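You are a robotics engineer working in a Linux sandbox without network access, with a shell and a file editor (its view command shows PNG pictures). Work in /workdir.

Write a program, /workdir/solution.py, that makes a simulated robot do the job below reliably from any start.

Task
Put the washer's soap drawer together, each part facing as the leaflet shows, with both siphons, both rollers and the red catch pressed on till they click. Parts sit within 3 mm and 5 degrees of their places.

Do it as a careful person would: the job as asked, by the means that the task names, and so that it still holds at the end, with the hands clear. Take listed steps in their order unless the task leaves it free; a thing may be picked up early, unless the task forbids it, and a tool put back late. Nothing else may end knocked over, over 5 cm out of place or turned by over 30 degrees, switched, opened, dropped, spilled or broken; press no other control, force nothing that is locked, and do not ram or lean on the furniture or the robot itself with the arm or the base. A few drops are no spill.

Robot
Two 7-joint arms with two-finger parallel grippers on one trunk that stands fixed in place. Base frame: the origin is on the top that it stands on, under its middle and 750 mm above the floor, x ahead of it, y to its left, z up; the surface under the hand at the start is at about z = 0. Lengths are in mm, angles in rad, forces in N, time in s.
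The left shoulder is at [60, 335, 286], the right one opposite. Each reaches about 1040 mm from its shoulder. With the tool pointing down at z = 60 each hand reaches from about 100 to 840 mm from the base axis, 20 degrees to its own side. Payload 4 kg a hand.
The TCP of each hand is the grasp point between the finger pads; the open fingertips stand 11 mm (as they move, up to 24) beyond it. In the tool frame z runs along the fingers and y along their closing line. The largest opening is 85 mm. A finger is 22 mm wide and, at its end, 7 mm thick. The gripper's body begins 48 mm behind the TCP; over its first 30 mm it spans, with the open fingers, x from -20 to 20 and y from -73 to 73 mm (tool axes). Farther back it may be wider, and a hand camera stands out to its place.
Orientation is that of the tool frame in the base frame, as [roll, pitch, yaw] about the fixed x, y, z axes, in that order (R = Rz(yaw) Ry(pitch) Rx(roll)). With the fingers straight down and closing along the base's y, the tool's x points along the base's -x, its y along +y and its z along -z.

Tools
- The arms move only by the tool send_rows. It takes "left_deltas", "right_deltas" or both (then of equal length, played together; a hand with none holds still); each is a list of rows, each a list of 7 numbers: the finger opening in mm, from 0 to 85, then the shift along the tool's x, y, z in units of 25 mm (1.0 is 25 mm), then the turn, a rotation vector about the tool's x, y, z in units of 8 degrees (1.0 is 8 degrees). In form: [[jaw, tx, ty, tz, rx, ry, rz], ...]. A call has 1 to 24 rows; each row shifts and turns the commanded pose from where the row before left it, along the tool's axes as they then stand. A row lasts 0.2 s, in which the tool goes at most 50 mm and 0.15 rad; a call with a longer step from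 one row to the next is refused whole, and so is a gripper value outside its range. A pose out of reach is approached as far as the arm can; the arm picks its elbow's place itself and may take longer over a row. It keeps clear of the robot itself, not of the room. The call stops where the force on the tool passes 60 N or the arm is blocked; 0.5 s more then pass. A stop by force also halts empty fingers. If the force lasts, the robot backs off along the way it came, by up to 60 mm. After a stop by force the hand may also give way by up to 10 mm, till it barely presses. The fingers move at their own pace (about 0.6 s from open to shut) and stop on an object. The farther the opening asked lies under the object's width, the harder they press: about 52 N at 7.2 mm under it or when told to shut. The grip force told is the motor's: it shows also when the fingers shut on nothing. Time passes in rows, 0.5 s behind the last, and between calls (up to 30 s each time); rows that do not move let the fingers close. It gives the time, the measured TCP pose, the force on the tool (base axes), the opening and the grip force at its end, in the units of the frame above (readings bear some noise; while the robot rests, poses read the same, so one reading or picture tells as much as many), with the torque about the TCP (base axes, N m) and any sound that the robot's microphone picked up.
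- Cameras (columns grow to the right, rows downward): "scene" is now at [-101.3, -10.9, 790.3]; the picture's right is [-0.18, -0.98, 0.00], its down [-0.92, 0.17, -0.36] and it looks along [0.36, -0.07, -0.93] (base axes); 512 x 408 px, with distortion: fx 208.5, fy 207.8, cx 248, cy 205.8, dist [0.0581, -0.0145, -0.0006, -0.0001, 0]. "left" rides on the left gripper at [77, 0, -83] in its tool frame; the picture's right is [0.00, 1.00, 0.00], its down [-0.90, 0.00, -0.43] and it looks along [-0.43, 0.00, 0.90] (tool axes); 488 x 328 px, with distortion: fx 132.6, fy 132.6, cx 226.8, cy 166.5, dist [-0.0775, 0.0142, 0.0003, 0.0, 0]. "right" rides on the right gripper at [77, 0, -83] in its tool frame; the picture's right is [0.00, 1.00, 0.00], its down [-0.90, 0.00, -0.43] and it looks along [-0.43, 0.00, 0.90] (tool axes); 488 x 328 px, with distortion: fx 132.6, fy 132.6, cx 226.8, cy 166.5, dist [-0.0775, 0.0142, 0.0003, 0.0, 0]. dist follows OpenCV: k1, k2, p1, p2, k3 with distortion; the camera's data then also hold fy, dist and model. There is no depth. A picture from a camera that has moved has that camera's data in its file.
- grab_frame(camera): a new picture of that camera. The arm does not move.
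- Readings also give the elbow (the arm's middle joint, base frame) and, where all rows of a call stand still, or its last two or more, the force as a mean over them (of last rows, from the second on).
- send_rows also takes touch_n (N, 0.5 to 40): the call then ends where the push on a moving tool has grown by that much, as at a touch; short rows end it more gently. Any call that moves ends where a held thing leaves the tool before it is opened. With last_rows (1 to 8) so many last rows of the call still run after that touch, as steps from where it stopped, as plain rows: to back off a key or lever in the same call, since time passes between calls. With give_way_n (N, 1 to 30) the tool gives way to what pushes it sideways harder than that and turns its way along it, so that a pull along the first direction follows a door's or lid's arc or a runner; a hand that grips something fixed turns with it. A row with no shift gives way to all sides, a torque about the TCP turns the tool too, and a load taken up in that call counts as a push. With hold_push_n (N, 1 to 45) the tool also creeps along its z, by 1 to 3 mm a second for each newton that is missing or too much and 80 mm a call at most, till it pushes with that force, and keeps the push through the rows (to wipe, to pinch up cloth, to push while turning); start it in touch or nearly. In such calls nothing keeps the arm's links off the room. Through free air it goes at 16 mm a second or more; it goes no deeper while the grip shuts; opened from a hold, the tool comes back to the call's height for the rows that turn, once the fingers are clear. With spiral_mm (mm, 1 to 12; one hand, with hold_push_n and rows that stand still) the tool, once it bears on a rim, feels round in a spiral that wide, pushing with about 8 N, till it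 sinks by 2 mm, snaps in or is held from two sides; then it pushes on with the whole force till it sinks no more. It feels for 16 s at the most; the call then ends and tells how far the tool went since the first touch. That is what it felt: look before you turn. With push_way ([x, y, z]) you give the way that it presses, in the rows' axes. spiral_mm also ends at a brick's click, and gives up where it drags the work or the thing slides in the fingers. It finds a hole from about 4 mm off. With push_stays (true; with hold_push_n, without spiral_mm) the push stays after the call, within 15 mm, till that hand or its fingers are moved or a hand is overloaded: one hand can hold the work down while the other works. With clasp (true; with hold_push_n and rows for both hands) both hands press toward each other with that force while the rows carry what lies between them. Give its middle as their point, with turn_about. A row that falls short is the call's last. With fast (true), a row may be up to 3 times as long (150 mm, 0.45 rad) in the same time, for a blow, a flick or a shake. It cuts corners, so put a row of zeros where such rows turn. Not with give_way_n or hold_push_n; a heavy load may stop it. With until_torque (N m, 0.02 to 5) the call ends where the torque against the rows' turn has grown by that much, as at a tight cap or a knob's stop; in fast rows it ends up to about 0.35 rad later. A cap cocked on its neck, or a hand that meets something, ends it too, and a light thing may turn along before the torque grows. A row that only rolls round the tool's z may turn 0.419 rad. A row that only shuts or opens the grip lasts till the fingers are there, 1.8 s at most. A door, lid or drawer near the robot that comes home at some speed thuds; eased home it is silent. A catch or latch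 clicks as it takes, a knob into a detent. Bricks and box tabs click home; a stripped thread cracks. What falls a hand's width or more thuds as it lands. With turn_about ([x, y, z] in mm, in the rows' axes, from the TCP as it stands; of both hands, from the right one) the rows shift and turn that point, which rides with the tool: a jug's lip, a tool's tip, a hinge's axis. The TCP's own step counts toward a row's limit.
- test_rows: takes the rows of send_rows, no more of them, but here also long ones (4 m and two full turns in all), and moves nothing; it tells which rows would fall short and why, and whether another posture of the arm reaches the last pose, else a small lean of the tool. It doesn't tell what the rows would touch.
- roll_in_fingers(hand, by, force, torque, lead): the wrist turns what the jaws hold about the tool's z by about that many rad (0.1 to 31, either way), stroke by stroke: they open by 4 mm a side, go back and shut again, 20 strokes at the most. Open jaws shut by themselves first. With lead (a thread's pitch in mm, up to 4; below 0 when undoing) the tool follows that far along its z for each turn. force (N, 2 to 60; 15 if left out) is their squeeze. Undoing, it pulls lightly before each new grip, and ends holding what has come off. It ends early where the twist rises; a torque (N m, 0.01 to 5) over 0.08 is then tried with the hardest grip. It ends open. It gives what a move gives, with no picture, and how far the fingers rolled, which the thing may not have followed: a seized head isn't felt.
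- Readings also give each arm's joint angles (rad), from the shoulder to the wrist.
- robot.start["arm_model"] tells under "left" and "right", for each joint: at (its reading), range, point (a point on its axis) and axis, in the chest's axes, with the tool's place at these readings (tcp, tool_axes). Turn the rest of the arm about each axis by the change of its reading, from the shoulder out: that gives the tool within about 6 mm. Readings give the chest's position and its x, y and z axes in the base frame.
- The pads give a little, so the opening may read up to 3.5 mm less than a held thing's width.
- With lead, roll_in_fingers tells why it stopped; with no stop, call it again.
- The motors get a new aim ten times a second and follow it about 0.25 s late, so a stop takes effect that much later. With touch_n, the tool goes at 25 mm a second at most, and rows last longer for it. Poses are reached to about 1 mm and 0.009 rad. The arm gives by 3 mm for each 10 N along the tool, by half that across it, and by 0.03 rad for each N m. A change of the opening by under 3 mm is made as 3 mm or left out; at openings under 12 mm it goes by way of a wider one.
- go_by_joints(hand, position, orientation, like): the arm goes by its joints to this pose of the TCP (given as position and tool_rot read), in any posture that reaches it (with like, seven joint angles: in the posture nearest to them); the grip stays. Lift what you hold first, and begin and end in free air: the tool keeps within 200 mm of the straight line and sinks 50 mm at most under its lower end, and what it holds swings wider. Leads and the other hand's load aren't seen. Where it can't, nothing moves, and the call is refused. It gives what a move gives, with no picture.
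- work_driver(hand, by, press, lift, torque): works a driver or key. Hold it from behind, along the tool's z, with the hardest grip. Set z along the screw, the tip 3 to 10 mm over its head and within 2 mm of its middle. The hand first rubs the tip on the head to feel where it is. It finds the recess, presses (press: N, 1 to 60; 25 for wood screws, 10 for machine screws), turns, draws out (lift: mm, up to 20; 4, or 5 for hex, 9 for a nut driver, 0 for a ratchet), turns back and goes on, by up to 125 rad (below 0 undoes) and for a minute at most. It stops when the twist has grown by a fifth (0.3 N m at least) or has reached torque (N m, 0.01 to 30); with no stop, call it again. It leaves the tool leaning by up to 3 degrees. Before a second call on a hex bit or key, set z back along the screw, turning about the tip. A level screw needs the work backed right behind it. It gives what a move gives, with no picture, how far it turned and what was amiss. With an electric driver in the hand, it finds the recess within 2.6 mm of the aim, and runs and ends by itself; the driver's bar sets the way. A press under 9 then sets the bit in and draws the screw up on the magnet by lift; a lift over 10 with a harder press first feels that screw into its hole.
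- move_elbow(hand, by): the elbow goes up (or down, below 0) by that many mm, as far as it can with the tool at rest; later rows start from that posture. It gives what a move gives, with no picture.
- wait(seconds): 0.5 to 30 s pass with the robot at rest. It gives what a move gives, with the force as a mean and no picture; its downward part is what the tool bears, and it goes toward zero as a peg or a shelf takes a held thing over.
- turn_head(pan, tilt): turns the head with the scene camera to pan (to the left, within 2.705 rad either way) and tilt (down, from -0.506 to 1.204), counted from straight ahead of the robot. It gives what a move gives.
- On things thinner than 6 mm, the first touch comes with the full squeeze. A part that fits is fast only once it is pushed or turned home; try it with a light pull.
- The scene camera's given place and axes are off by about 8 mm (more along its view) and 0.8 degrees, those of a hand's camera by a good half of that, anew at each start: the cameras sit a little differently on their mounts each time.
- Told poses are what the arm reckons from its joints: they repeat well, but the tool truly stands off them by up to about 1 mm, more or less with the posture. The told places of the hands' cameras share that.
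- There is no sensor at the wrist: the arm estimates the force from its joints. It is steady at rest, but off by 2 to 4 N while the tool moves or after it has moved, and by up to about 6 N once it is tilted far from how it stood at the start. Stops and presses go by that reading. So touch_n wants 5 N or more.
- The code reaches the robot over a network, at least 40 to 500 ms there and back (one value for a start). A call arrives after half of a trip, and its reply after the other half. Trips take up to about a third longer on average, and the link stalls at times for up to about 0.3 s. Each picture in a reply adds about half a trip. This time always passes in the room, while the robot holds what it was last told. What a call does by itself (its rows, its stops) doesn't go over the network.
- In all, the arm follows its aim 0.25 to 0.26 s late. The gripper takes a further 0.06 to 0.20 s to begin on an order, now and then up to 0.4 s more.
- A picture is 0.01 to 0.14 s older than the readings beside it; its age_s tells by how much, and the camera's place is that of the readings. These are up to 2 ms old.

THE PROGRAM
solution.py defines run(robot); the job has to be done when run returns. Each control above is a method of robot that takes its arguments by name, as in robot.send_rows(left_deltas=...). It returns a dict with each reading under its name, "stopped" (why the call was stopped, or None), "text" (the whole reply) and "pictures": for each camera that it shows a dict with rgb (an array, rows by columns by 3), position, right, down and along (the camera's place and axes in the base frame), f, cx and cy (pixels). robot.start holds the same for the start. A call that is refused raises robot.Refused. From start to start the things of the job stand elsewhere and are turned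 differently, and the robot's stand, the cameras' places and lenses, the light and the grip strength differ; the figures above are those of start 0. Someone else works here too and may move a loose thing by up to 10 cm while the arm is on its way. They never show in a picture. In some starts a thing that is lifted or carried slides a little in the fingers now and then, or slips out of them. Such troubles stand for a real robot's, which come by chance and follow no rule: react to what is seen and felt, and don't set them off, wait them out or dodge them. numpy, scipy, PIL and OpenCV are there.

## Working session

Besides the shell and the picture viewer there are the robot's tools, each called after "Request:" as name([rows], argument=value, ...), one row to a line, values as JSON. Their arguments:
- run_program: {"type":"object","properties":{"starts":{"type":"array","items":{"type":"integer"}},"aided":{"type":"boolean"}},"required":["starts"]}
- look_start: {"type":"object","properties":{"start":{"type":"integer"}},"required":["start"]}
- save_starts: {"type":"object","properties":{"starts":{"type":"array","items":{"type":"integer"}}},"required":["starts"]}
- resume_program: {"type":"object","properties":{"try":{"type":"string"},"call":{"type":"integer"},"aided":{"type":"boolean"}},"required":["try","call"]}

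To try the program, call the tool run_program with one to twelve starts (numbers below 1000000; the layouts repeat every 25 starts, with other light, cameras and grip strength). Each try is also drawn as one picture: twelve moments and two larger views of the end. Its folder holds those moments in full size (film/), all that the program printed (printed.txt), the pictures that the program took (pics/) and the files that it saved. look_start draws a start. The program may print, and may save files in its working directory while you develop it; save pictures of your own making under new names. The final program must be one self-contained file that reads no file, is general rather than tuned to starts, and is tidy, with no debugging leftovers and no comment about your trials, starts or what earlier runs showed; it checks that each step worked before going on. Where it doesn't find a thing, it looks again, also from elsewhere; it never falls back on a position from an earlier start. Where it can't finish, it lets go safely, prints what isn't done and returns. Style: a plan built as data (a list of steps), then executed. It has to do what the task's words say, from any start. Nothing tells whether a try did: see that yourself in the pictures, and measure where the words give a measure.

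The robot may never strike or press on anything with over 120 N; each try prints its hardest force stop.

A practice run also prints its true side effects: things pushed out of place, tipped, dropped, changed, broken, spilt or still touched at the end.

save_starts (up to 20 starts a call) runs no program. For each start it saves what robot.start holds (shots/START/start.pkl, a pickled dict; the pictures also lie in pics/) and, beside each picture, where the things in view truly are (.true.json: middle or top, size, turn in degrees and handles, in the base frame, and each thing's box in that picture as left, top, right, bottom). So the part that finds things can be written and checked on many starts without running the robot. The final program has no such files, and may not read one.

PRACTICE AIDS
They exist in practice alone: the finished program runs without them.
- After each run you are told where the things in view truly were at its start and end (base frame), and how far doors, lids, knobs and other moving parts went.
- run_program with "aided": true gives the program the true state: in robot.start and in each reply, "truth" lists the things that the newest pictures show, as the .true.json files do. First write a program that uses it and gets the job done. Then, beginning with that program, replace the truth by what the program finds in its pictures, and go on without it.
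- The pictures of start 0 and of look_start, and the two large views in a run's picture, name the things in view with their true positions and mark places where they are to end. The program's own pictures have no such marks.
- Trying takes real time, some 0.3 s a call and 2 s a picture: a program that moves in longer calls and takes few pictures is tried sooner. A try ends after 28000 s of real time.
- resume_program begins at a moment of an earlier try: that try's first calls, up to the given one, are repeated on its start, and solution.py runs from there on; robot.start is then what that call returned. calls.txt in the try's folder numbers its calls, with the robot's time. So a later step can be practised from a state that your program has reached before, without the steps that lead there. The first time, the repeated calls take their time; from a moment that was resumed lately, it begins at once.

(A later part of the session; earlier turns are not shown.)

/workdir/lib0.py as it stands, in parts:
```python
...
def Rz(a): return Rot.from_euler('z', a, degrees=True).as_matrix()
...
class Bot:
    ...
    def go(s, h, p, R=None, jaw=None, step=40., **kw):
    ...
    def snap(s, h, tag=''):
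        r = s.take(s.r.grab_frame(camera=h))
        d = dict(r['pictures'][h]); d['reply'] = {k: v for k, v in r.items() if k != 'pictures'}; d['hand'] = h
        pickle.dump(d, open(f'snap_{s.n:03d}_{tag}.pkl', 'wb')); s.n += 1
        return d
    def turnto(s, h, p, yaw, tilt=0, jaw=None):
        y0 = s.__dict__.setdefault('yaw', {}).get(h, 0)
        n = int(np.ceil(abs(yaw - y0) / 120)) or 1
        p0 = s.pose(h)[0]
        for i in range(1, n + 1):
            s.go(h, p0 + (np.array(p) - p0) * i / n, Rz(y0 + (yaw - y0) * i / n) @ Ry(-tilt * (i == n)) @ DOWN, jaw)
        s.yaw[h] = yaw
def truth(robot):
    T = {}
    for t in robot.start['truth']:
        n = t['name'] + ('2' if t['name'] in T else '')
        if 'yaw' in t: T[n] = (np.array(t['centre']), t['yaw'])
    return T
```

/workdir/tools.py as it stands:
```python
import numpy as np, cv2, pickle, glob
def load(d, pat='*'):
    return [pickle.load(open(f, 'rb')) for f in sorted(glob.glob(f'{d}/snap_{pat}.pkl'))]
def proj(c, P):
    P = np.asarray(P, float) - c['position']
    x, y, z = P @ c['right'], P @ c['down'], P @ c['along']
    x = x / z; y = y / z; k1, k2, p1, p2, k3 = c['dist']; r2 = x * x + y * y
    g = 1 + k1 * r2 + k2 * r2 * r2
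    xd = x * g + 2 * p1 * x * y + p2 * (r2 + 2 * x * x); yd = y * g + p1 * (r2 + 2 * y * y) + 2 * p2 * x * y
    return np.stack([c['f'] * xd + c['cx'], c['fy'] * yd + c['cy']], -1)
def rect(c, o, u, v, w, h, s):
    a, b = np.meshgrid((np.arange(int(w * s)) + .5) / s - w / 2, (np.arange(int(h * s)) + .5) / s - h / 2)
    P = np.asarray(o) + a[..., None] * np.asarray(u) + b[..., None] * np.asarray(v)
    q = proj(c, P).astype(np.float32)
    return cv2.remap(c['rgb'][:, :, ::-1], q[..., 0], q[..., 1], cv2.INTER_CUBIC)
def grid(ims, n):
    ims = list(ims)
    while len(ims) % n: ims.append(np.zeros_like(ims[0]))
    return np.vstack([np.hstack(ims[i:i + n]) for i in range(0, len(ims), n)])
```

View /workdir/v/a.png

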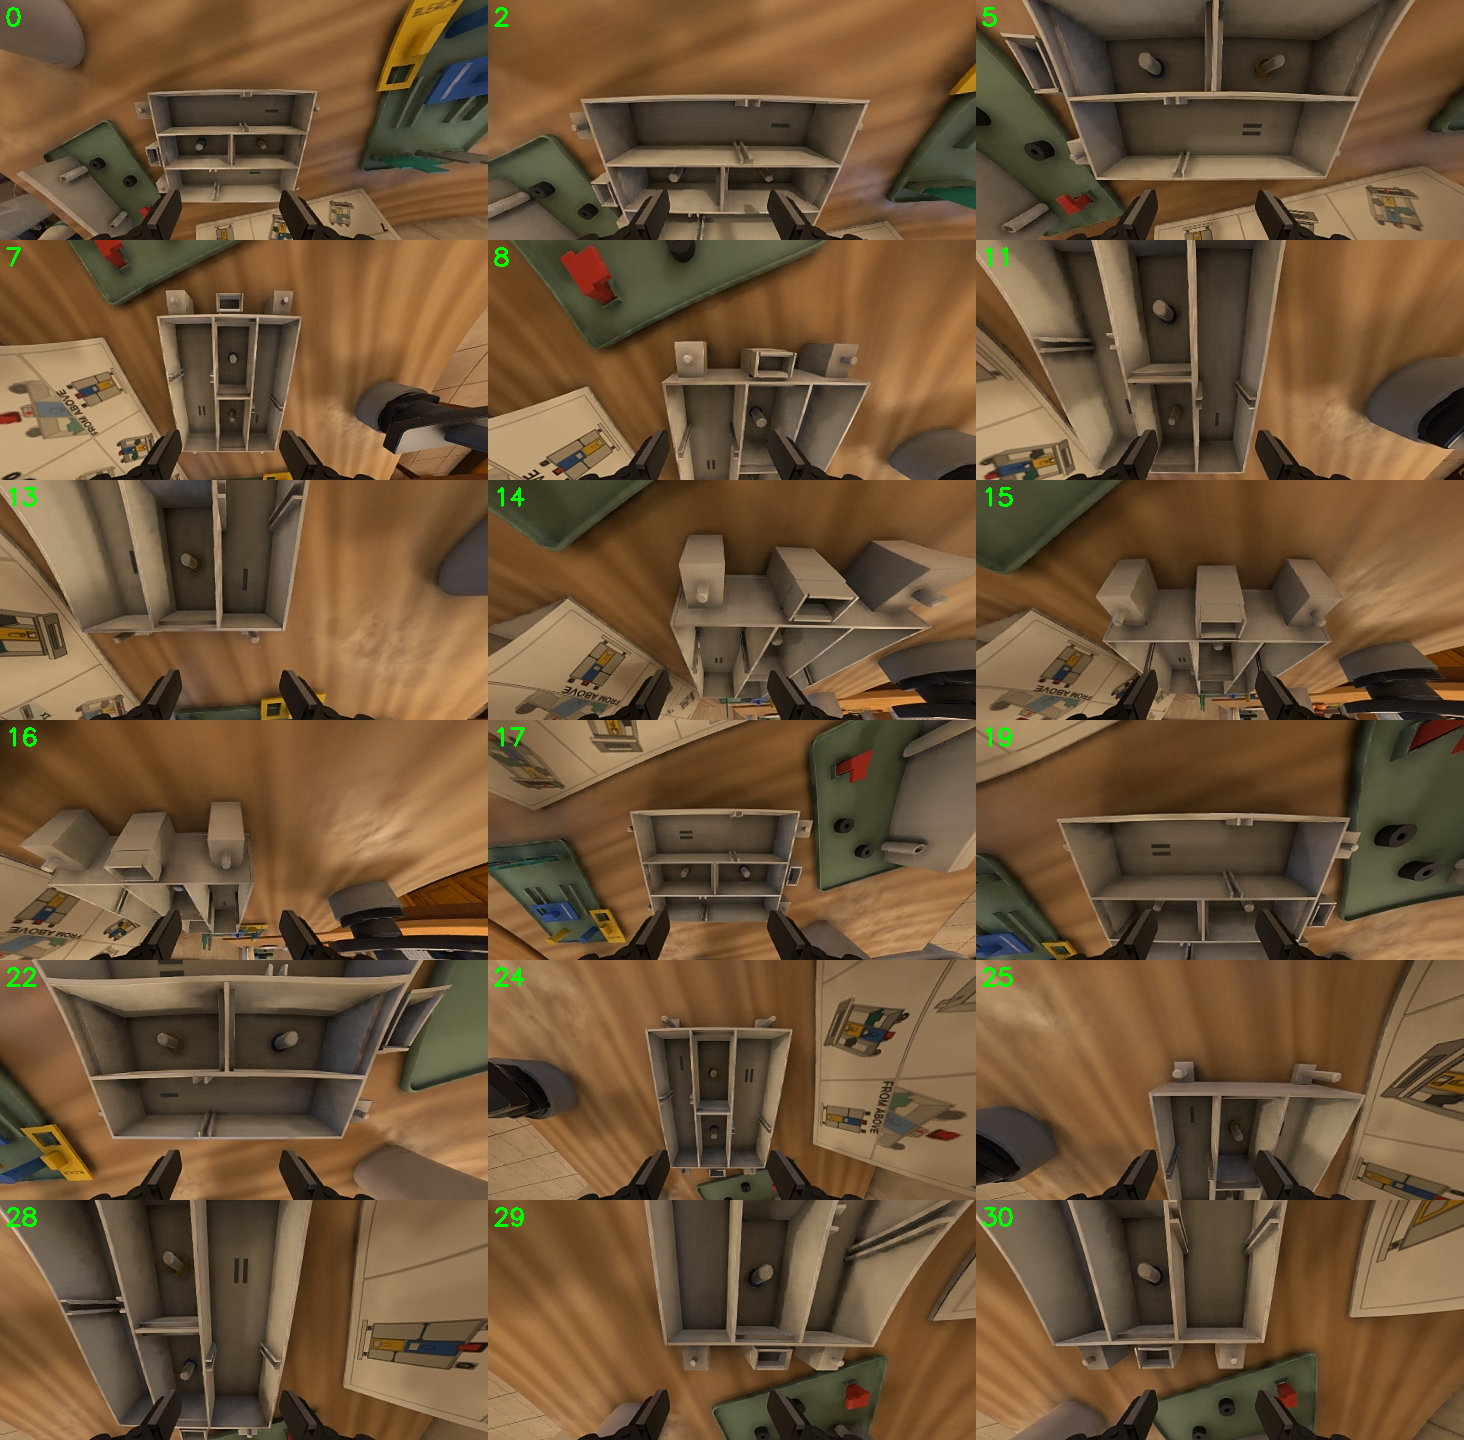

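```bash
cd /workdir; cat > main.py <<'E'
def run(robot):
    b = Bot(robot); T = truth(robot)
    def around(h, c, tag, yaws, z, ks, tilts=()):
        c = c * [1, 1, 0]
        for a in yaws:
            u = Rz(a) @ [1., 0, 0]
            b.turnto(h, c + [0, 0, 150], a); b.snap(h, tag)
            for k in ks:
                b.turnto(h, c + u * k + [0, 0, z], a); b.snap(h, tag)
    if abs(T['soap drawer body'][1] - 164) < 2:
        b.go('right', [300, -560, 330]); h = 'left'
        c, yaw = T['soap drawer insert tray']; c = c * [1, 1, 0]
        for a in (-10, 80, 170, 260):
            u = Rz(a) @ [1., 0, 0]; w = Rz(a) @ [0, 1., 0]
            b.turnto(h, c + [0, 0, 170], a); b.snap(h, 'tray')
            for k in (-30, 70, 150):
                for l in (-70, 70):
                    p = c + u * k + w * l
                    b.turnto(h, p + [0, 0, 100], a); b.snap(h, 'tray')
        b.turnto(h, c + [0, 0, 170], 170)
        u = Rz(170) @ [1., 0, 0]; w = Rz(170) @ [0, 1., 0]
        for l in (-45, 45):
            b.turnto(h, c - u * 80 + w * l + [0, 0, 105], 170, 35); b.snap(h, 'gate')
        b.turnto(h, c + [0, 0, 170], 170)
        b.turnto(h, c + [0, 0, 170], -10)
        for n in ('softener siphon', 'bleach siphon', 'softener cover', 'bleach cover'):
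            p = T[n][0] * [1, 1, 0]
            b.turnto(h, p + [0, 0, 150], -10)
            b.turnto(h, p + [0, 0, 65], -10); b.snap(h, 'low')
            b.turnto(h, p + [0, 0, 150], -10)
    else:
        b.go('left', [300, 400, 330]); h = 'right'
        c, yaw = T['soap drawer trim tray']; c = c * [1, 1, 0]
        for a in (8, -82, -172, -262):
            u = Rz(a) @ [1., 0, 0]; w = Rz(a) @ [0, 1., 0]
            b.turnto(h, c + [0, 0, 170], a); b.snap(h, 'trim')
            for k in (-30, 60, 140):
                for l in (-70, 70):
                    p = c + u * k + w * l
                    b.turnto(h, p + [0, 0, 100], a); b.snap(h, 'trim')
            if a in (-82, -262):
                for l in (-75, 0, 75):
                    p = T['drawer front panel'][0] * [1, 1, 0] + w * l
                    b.turnto(h, p + [0, 0, 100], a, 35); b.snap(h, 'panel')
                b.turnto(h, c + [0, 0, 170], a)
        p = T['release catch'][0] * [1, 1, 0]
        for a in (-172, -82, 8):
            u = Rz(a) @ [1., 0, 0]
            b.turnto(h, p + [0, 0, 150], a)
            b.turnto(h, p + [0, 0, 100 if a == -82 else 55], a); b.snap(h, 'catch')
            if a != -82:
                b.turnto(h, p + u * 20 + [0, 0, 60], a, 30); b.snap(h, 'catch')
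            b.turnto(h, p + [0, 0, 150], a)
E
cat lib0.py main.py > solution.py
```

```text
(no output)
```

Request:
run_program(starts=[1,24], aided=true)

```text
start 1: the program ran to its end; ended at 88 s after 81 calls; force stops 0; side effects: none; picture: runs/008_start1/film.png
truly, at the start (base frame, mm): soap drawer body middle [308.0, -125.0, 30.0], turned 164.0 degrees; softener cover middle [307.0, 274.0, 22.0], turned 171.0 degrees; bleach cover middle [234.0, 170.0, 21.0], turned 80.0 degrees; wide gate middle [417.0, 190.0, 42.0], turned -100.0 degrees; narrow gate middle [433.0, 280.0, 42.0], turned -100.0 degrees; drawer front panel middle [334.0, -446.0, 41.0], turned 5.0 degrees; softener siphon middle [232.0, 225.0, 24.0], turned -100.0 degrees; bleach siphon middle [248.0, 313.0, 24.0], turned -100.0 degrees; glide roller middle [265.0, -403.0, 11.0], turned 27.0 degrees; glide roller middle [322.0, -356.0, 11.0], turned -85.0 degrees; release catch middle [399.0, -350.0, 19.0], turned -85.0 degrees; soap drawer leaflet middle [589.0, -59.0, 133.0], turned -90.0 degrees; soap drawer trim tray middle [331.0, -410.0, 6.0], turned -85.0 degrees; soap drawer insert tray middle [328.0, 253.0, 10.0], turned -100.0 degrees
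truly, at the end (base frame, mm): soap drawer body middle [308.0, -125.0, 30.0], turned 164.0 degrees; softener cover middle [307.0, 274.0, 22.0], turned 171.0 degrees; bleach cover middle [234.0, 170.0, 21.0], turned 80.0 degrees; wide gate middle [417.0, 190.0, 42.0], turned -100.0 degrees; narrow gate middle [433.0, 280.0, 42.0], turned -100.0 degrees; drawer front panel middle [334.0, -446.0, 41.0], turned 5.0 degrees; softener siphon middle [232.0, 225.0, 24.0], turned -100.0 degrees; bleach siphon middle [248.0, 313.0, 24.0], turned -100.0 degrees; glide roller middle [265.0, -403.0, 11.0], turned 27.0 degrees; glide roller middle [322.0, -356.0, 11.0], turned -85.0 degrees; release catch middle [399.0, -350.0, 19.0], turned -85.0 degrees; soap drawer insert tray middle [328.0, 253.0, 10.0], turned -100.0 degrees; spray bottle trigger middle [450.0, -749.0, 97.0], turned to -0.0 degrees (shut 0.0, open 20.0); soap drawer trim tray middle [331.0, -410.0, 6.0], turned -85.0 degrees; soap drawer leaflet middle [589.0, -59.0, 133.0], turned -90.0 degrees
truly, parts that move: spray bottle trigger turns from 0 (shut) to 20 (open) degrees: -0 at the start, -0 to -0 on the way, -0 at the end
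left go [192.4 348.  100. ] err [  42.7 -119.4    0.5] [-0.   0.1 -0.1] F [0.0, 0.4, 0.0] w 85.1 t 43.5 []
left go [168.1 210.1 100. ] err [64.8 18.6  0.2] [-0.   0.1 -0.1] F [0.7, 0.2, -0.1] w 85.1 t 44.8 []
left go [232. 225.  65.] err [ 0.2 -0.3 27.4] [-0.1  0.4 -0.1] F [-3.1, -2.4, 0.1] w 85.1 t 76.2 []
left go [248. 313.  65.] err [ 1.  -0.1 47.7] [-0.   0.4 -0.1] F [-1.3, -2.4, 0.6] w 85.1 t 80.3 []

start 24: the program ran to its end; ended at 94 s after 87 calls; force stops 0; side effects: none; picture: runs/008_start24/film.png
truly, at the start (base frame, mm): soap drawer body middle [275.0, -139.0, 30.0], turned -109.0 degrees; softener cover middle [278.0, 254.0, 22.0], turned 22.0 degrees; bleach cover middle [314.0, 139.0, 21.0], turned 82.0 degrees; wide gate middle [416.0, 129.0, 42.0], turned -81.0 degrees; narrow gate middle [402.0, 220.0, 42.0], turned -81.0 degrees; drawer front panel middle [324.0, -443.0, 41.0], turned 8.0 degrees; softener siphon middle [230.0, 102.0, 24.0], turned -81.0 degrees; bleach siphon middle [216.0, 191.0, 24.0], turned -81.0 degrees; glide roller middle [237.0, -400.0, 11.0], turned -6.0 degrees; glide roller middle [307.0, -354.0, 11.0], turned -82.0 degrees; release catch middle [383.0, -343.0, 19.0], turned -82.0 degrees; soap drawer leaflet middle [578.0, -109.0, 133.0], turned -90.0 degrees; soap drawer insert tray middle [312.0, 160.0, 10.0], turned -81.0 degrees; soap drawer trim tray middle [319.0, -407.0, 6.0], turned -82.0 degrees; spray bottle trigger middle [450.0, -749.0, 97.0], turned to -0.0 degrees (shut 0.0, open 20.0)
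truly, at the end (base frame, mm): soap drawer body middle [267.0, -125.0, 30.0], turned -106.0 degrees; softener cover middle [278.0, 254.0, 22.0], turned 22.0 degrees; bleach cover middle [314.0, 139.0, 21.0], turned 82.0 degrees; wide gate middle [416.0, 129.0, 42.0], turned -81.0 degrees; narrow gate middle [402.0, 220.0, 42.0], turned -81.0 degrees; drawer front panel middle [324.0, -443.0, 41.0], turned 8.0 degrees; softener siphon middle [230.0, 102.0, 24.0], turned -81.0 degrees; bleach siphon middle [216.0, 191.0, 24.0], turned -81.0 degrees; glide roller middle [237.0, -400.0, 11.0], turned -6.0 degrees; glide roller middle [307.0, -354.0, 11.0], turned -82.0 degrees; release catch middle [383.0, -343.0, 19.0], turned -82.0 degrees; soap drawer trim tray middle [319.0, -407.0, 6.0], turned -82.0 degrees; soap drawer leaflet middle [578.0, -109.0, 133.0], turned -90.0 degrees; soap drawer insert tray middle [312.0, 160.0, 10.0], turned -81.0 degrees; spray bottle trigger middle [450.0, -749.0, 97.0], turned to -0.0 degrees (shut 0.0, open 20.0)
truly, parts that move: spray bottle trigger turns from 0 (shut) to 20 (open) degrees: -0 at the start, -0 to -0 on the way, -0 at the end
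 10.2] [ 2.  -2.9 -0.3] F [0.0, 0.2, 1.7] w 85.1 t 46.6 []
right go [ 339.  -333.5  100. ] err [-22.  -74.3  68.8] [-0.1 -0.4 59.8] F [-0.1, 0.1, 2.3] w 85.1 t 52.0 []
right go [ 358.5 -472.1  100. ] err [-42.1  63.7  68.1] [-0.1 -0.4 59.4] F [-0.2, -0.9, 1.7] w 85.1 t 53.4 []
right go [ 249.8 -346.   100. ] err [ 64.5 -62.2  67.1] [-0.1 -0.4 58.9] F [-1.2, 0.3, 1.4] w 85.1 t 54.8 []
right go [ 269.3 -484.7  100. ] err [41.9 74.3 65.4] [-0.2 -0.3 57.5] F [0.4, 0.0, 0.4] w 85.1 t 56.2 []
right go [ 170.6 -357.2  100. ] err [130.5 -50.9  60.9] [-0.1 -0.5 54.2] F [-0.4, -1.3, 1.5] w 85.1 t 57.7 []
right go [ 190.1 -495.8  100. ] err [61.1 50.  34.2] [-0.3 -0.6 31.1] F [0.1, -0.2, 3.3] w 85.1 t 59.7 []
right go [ 319. -407.  170.] err [-68.2 -38.6 -35.6] [ -0.8  -0.4 120.6] F [0.2, 0.1, 3.0] w 85.1 t 61.1 []
right go [ 392.5 -427.   100. ] err [-142.8  -18.5   34.3] [ -0.8  -0.4 120.6] F [0.3, -0.4, 3.0] w 85.1 t 62.5 []
right go [ 253.9 -446.5  100. ] err [-5.3  0.3 34.2] [ -0.8  -0.3 120.1] F [-0.8, -1.9, 2.9] w 85.1 t 63.9 []
right go [ 380.  -337.8  100. ] err [-131.1 -108.2   34.2] [ -0.7  -0.2 120.1] F [-0.4, -1.3, 2.2] w 85.1 t 65.3 []
right go [ 241.3 -357.3  100. ] err [  7.6 -88.7  34.2] [ -0.8  -0.3 120.1] F [-0.3, -1.4, 2.2] w 85.1 t 66.7 []
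right go [ 368.8 -258.6  100. ] err [-119.9 -187.4   34.2] [ -0.8  -0.3 120.1] F [-0.3, -1.5, 2.3] w 85.1 t 68.1 []
right go [ 230.2 -278.1  100. ] err [  18.7 -167.9   34.2] [ -0.8  -0.3 120.1] F [-0.3, -1.6, 2.1] w 85.1 t 69.5 []
right go [ 398.3 -432.6  100. ] err [-149.4  -13.4   34.2] [-16.5 -39.4 115.7] F [-0.4, -1.5, 2.2] w 85.1 t 70.9 []
right go [ 324. -443.  100.] err [-75.1  -3.   34.2] [-16.5 -39.4 115.7] F [-0.4, -1.5, 2.0] w 85.1 t 72.3 []
right go [ 249.7 -453.4  100. ] err [-0.8  7.4 34.2] [-16.5 -39.4 115.7] F [-0.4, -1.5, 2.1] w 85.1 t 73.7 []
right go [ 319. -407.  170.] err [-70.1 -39.  -35.8] [ -0.8  -0.3 120.1] F [-0.4, -1.5, 2.2] w 85.1 t 75.2 []
right go [ 383. -343.  150.] err [-134.1 -103.   -15.8] [-0.3 -0.6 30.1] F [-0.3, -1.4, 2.2] w 85.1 t 76.1 []
right go [ 383. -343.   55.] err [-134.1 -103.    79.2] [-0.3 -0.6 30.1] F [-0.3, -1.3, 2.1] w 85.1 t 77.1 []
right go [ 363.2 -345.8   60. ] err [-114.3 -100.2   74.2] [ 11.6 -28.5  29.5] F [-0.2, -1.4, 2.2] w 85.1 t 78.5 []
right go [ 383. -343.  150.] err [-134.1 -103.   -15.8] [-0.3 -0.6 30.1] F [-0.3, -1.5, 2.2] w 85.1 t 79.9 []
right go [ 402.8 -340.2   60. ] err [-7.3 -1.4 -1.6] [-1.8 12.3 -0.3] F [0.0, -0.2, 2.9] w 85.1 t 91.6 []
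```

```bash
cd /workdir; head -8 runs/008_start24/printed.txt; python3 - <<'E'
from tools import *
S=load('runs/008_start1')
print(len(S))
ims=[]
for i,s in enumerate(S):
    im=s['rgb'][:240,:,::-1].copy(); cv2.putText(im,str(i),(5,25),0,.8,(0,255,0),2); ims.append(im)
cv2.imwrite('v/a.png',grid([ims[i] for i in (1,3,6,8,11,15,16,17,22,28,29,30,31,32,33)],3))
S=load('runs/008_start24')
print(len(S))
ims=[]
for i,s in enumerate(S):
    im=s['rgb'][:240,:,::-1].copy(); cv2.putText(im,str(i),(5,25),0,.8,(0,255,0),2); ims.append(im)
    r=s['reply']; print(i,r['right_position'],np.round(r['right_joint angles'],2),r['right_elbow']) if i in (0,1,2,7,8,13,14,15,16,17,18,23,24) else 0
cv2.imwrite('v/b.png',grid([ims[i] for i in (1,3,4,6,8,9,10,14,15,16,23,len(S)-2)],3))
E
```

```text
right go [ 245.5 -387.   100. ] err [15.1 -4.9 14.3] [ 0.1  0.1 -0.1] F [-0.2, -0.8, 1.8] w 85.1 t 27.1 []
right go [ 249.7 -453.4  100. ] err [ 56.7 -28.4  -0.6] [12.6  2.   0.1] F [-0.6, 0.1, 1.8] w 85.1 t 41.4 []
STOP stopped in row 2 (right hand): the arm was blocked (forearm on something outside); the commanded pose is now the measured one
right go [ 324. -443.  100.] err [4.6 2.8 6.8] [ 1.1 -2.3 -0.6] F [0.2, -0.6, 3.7] w 85.1 t 44.9 []
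STOP stopped in row 2 (right hand): the arm was blocked (forearm on something outside); the commanded pose is now the measured one
right go [ 398.3 -432.6  100. ] err [-26.9   3.7  10.2] [ 2.  -2.9 -0.3] F [0.0, 0.2, 1.7] w 85.1 t 46.6 []
right go [ 339.  -333.5  100. ] err [-22.  -74.3  68.8] [-0.1 -0.4 59.8] F [-0.1, 0.1, 2.3] w 85.1 t 52.0 []
right go [ 358.5 -472.1  100. ] err [-42.1  63.7  68.1] [-0.1 -0.4 59.4] F [-0.2, -0.9, 1.7] w 85.1 t 53.4 []
34
39Traceback (most recent call last):
  File "<stdin>", line 13, in <module>
KeyError: 'right_position'
```

View /workdir/v/a.png

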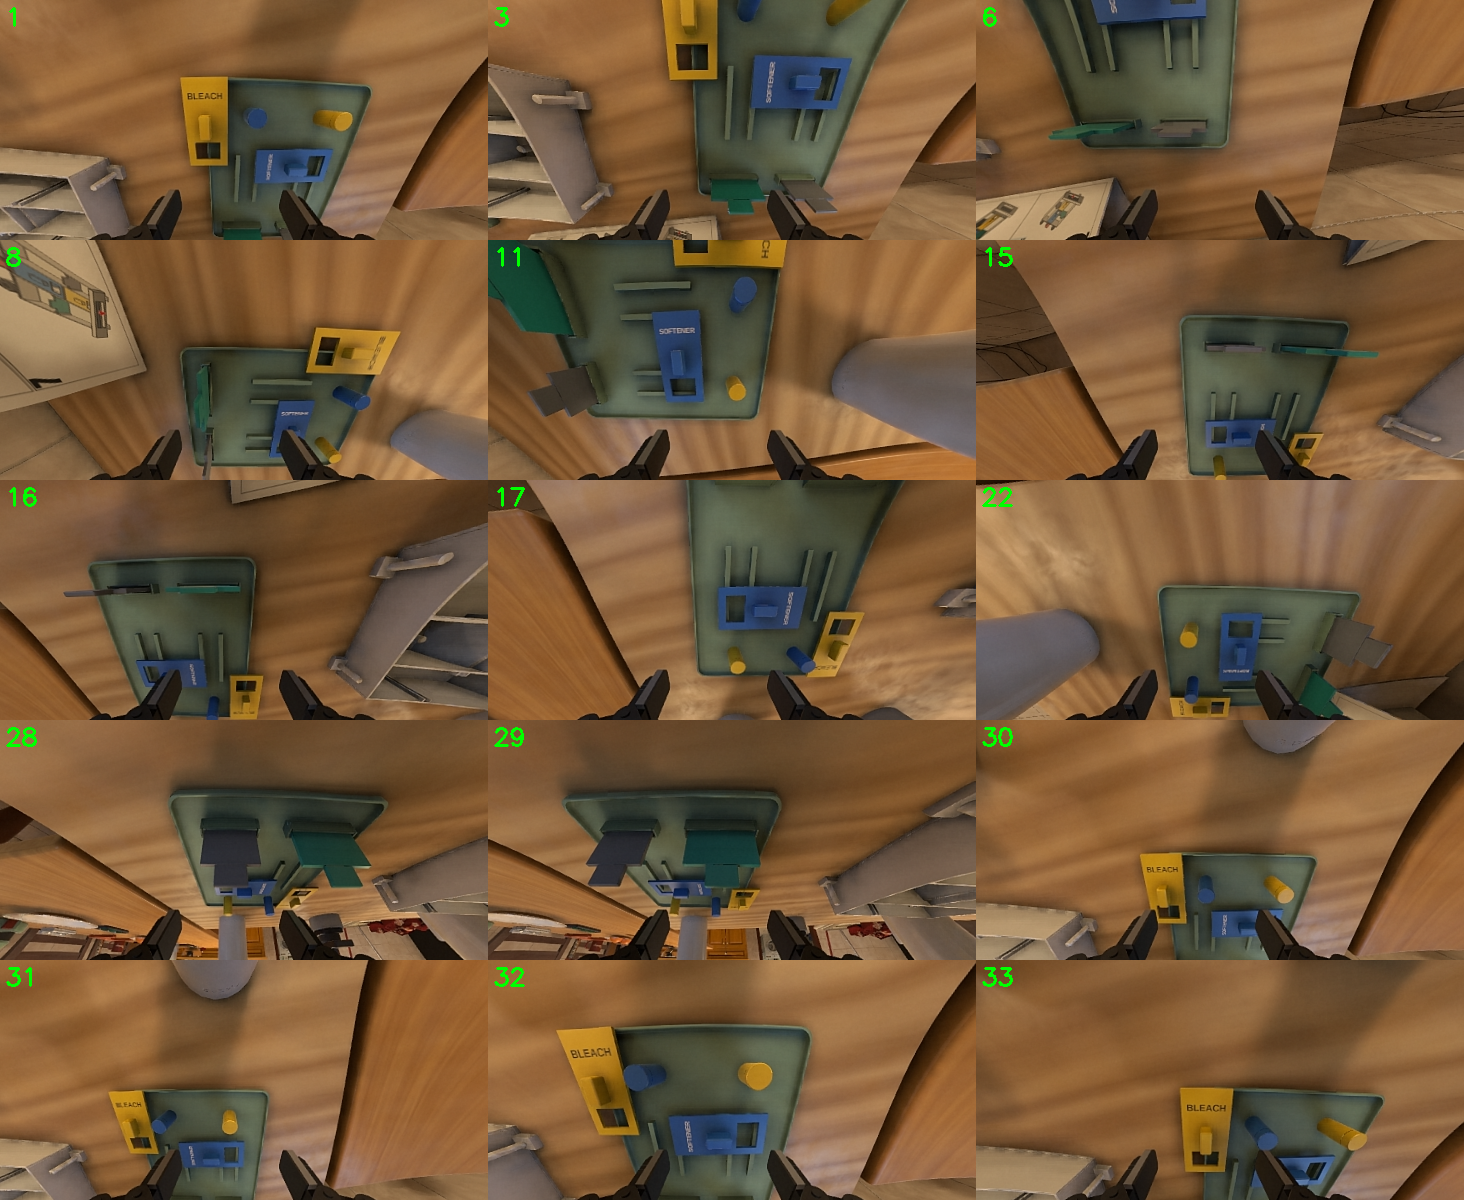

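View /workdir/v/b.png

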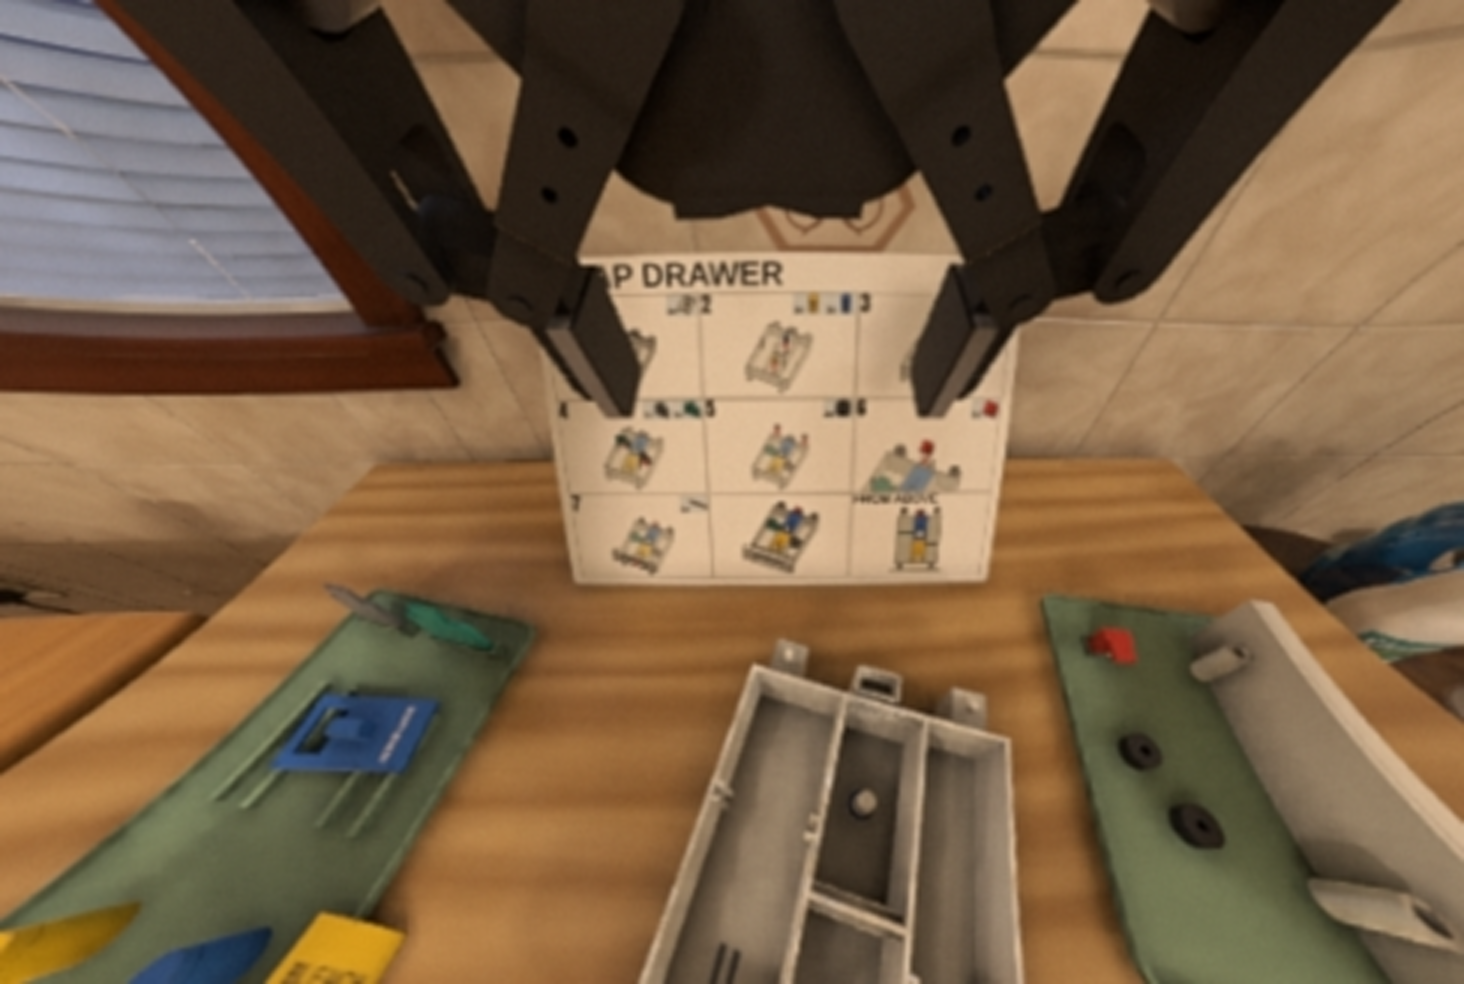

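```bash
cd /workdir; python3 - <<'E'
from tools import *
S=load('runs/008_start24')
print(S[0]['reply'].keys())
ims=[]
for i,s in enumerate(S):
    im=s['rgb'][:240,:,::-1].copy(); cv2.putText(im,str(i),(5,25),0,.8,(0,255,0),2); ims.append(im)
cv2.imwrite('v/b.png',grid([ims[i] for i in (1,3,4,6,8,9,10,14,15,16,23,len(S)-2)],3))
E
```

```text
dict_keys(['stopped', 'text', 'taken', 'truth'])
```

View /workdir/v/b.png

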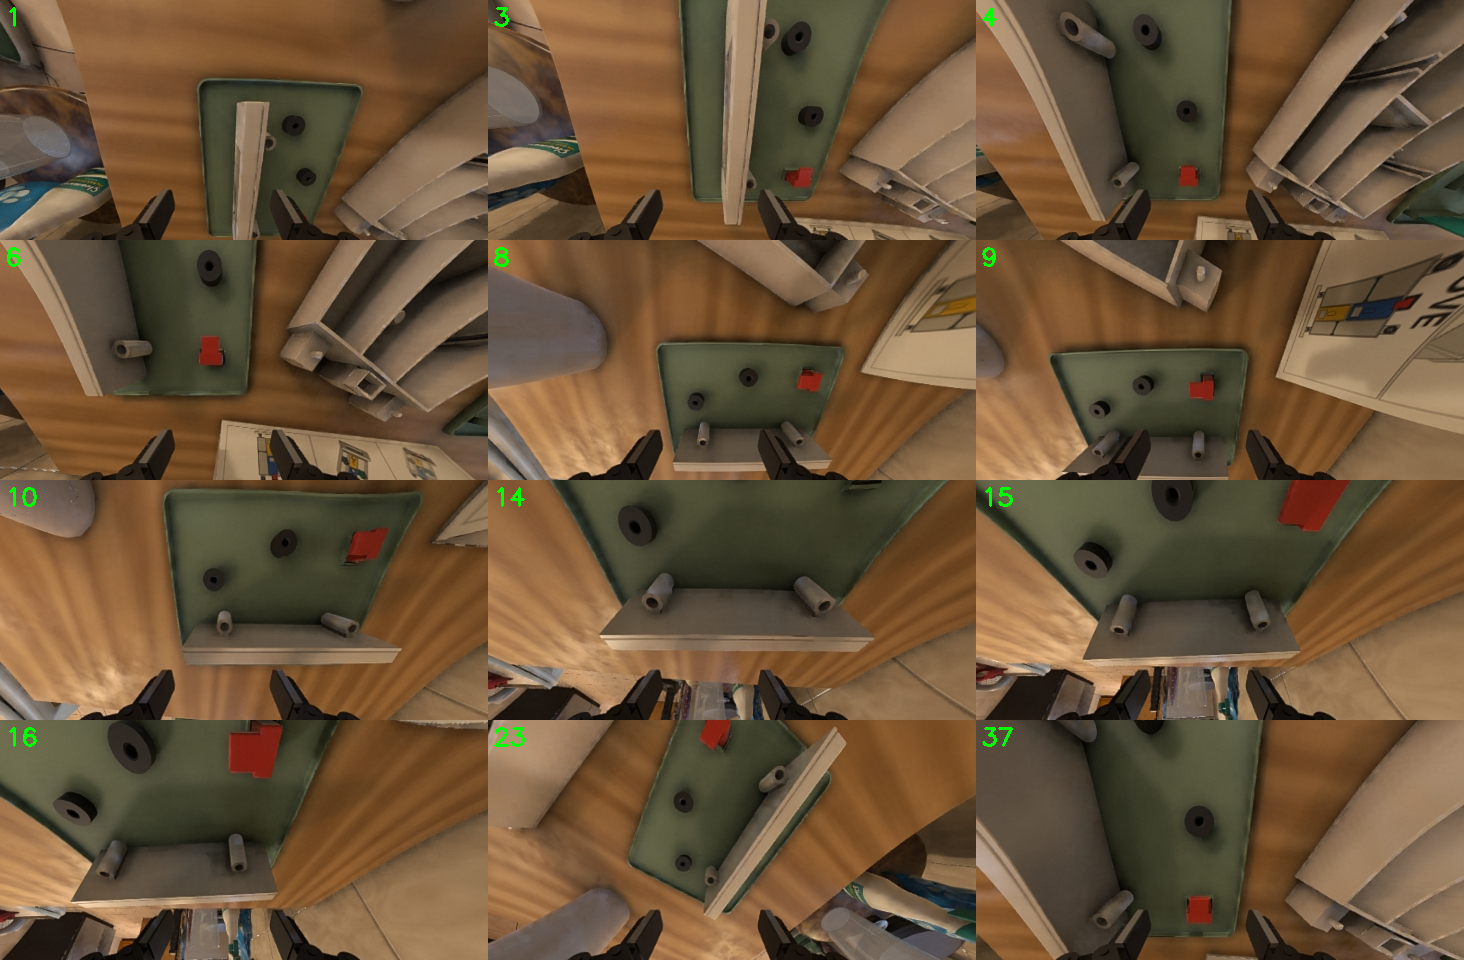

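```bash
cd /workdir; cat >> tools.py <<'E'
def Rz(a):
    a = np.radians(a); return np.array([[np.cos(a), -np.sin(a), 0], [np.sin(a), np.cos(a), 0], [0, 0, 1]])
def ruled(im, w, h, s, step=10, o=(0, 0)):
    im = im.copy()
    for x in range(int(np.ceil((o[0] - w / 2) / step)) * step, int(o[0] + w / 2) + 1, step):
        u = int((x - o[0] + w / 2) * s); cv2.line(im, (u, 0), (u, 8), (0, 255, 0))
        if x % (2 * step) == 0: cv2.putText(im, str(x), (u - 10, 20), 0, .35, (0, 255, 0))
        for y in range(int(np.ceil((o[1] - h / 2) / step)) * step, int(o[1] + h / 2) + 1, step):
            v = int((o[1] + h / 2 - y) * s)
            if 0 <= v < im.shape[0] and 0 <= u < im.shape[1]: im[v:v + 2, u:u + 2] = (0, 255, 0)
    for y in range(int(np.ceil((o[1] - h / 2) / step)) * step, int(o[1] + h / 2) + 1, step):
        v = int((o[1] + h / 2 - y) * s); cv2.line(im, (0, v), (8, v), (0, 255, 0))
        if y % (2 * step) == 0: cv2.putText(im, str(y), (10, v + 4), 0, .35, (0, 255, 0))
    return im
E
python3 - <<'E'
from tools import *
S=load('runs/007_start1')
B=Rz(164); c=np.array([308,-125,60.])
ims=[ruled(rect(S[i],c,B[:,0],-B[:,1],200,300,4),200,300,4) for i in (7,17)]
cv2.imwrite('v/a.png',grid(ims,2))
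E
```

```text
(no output)
```

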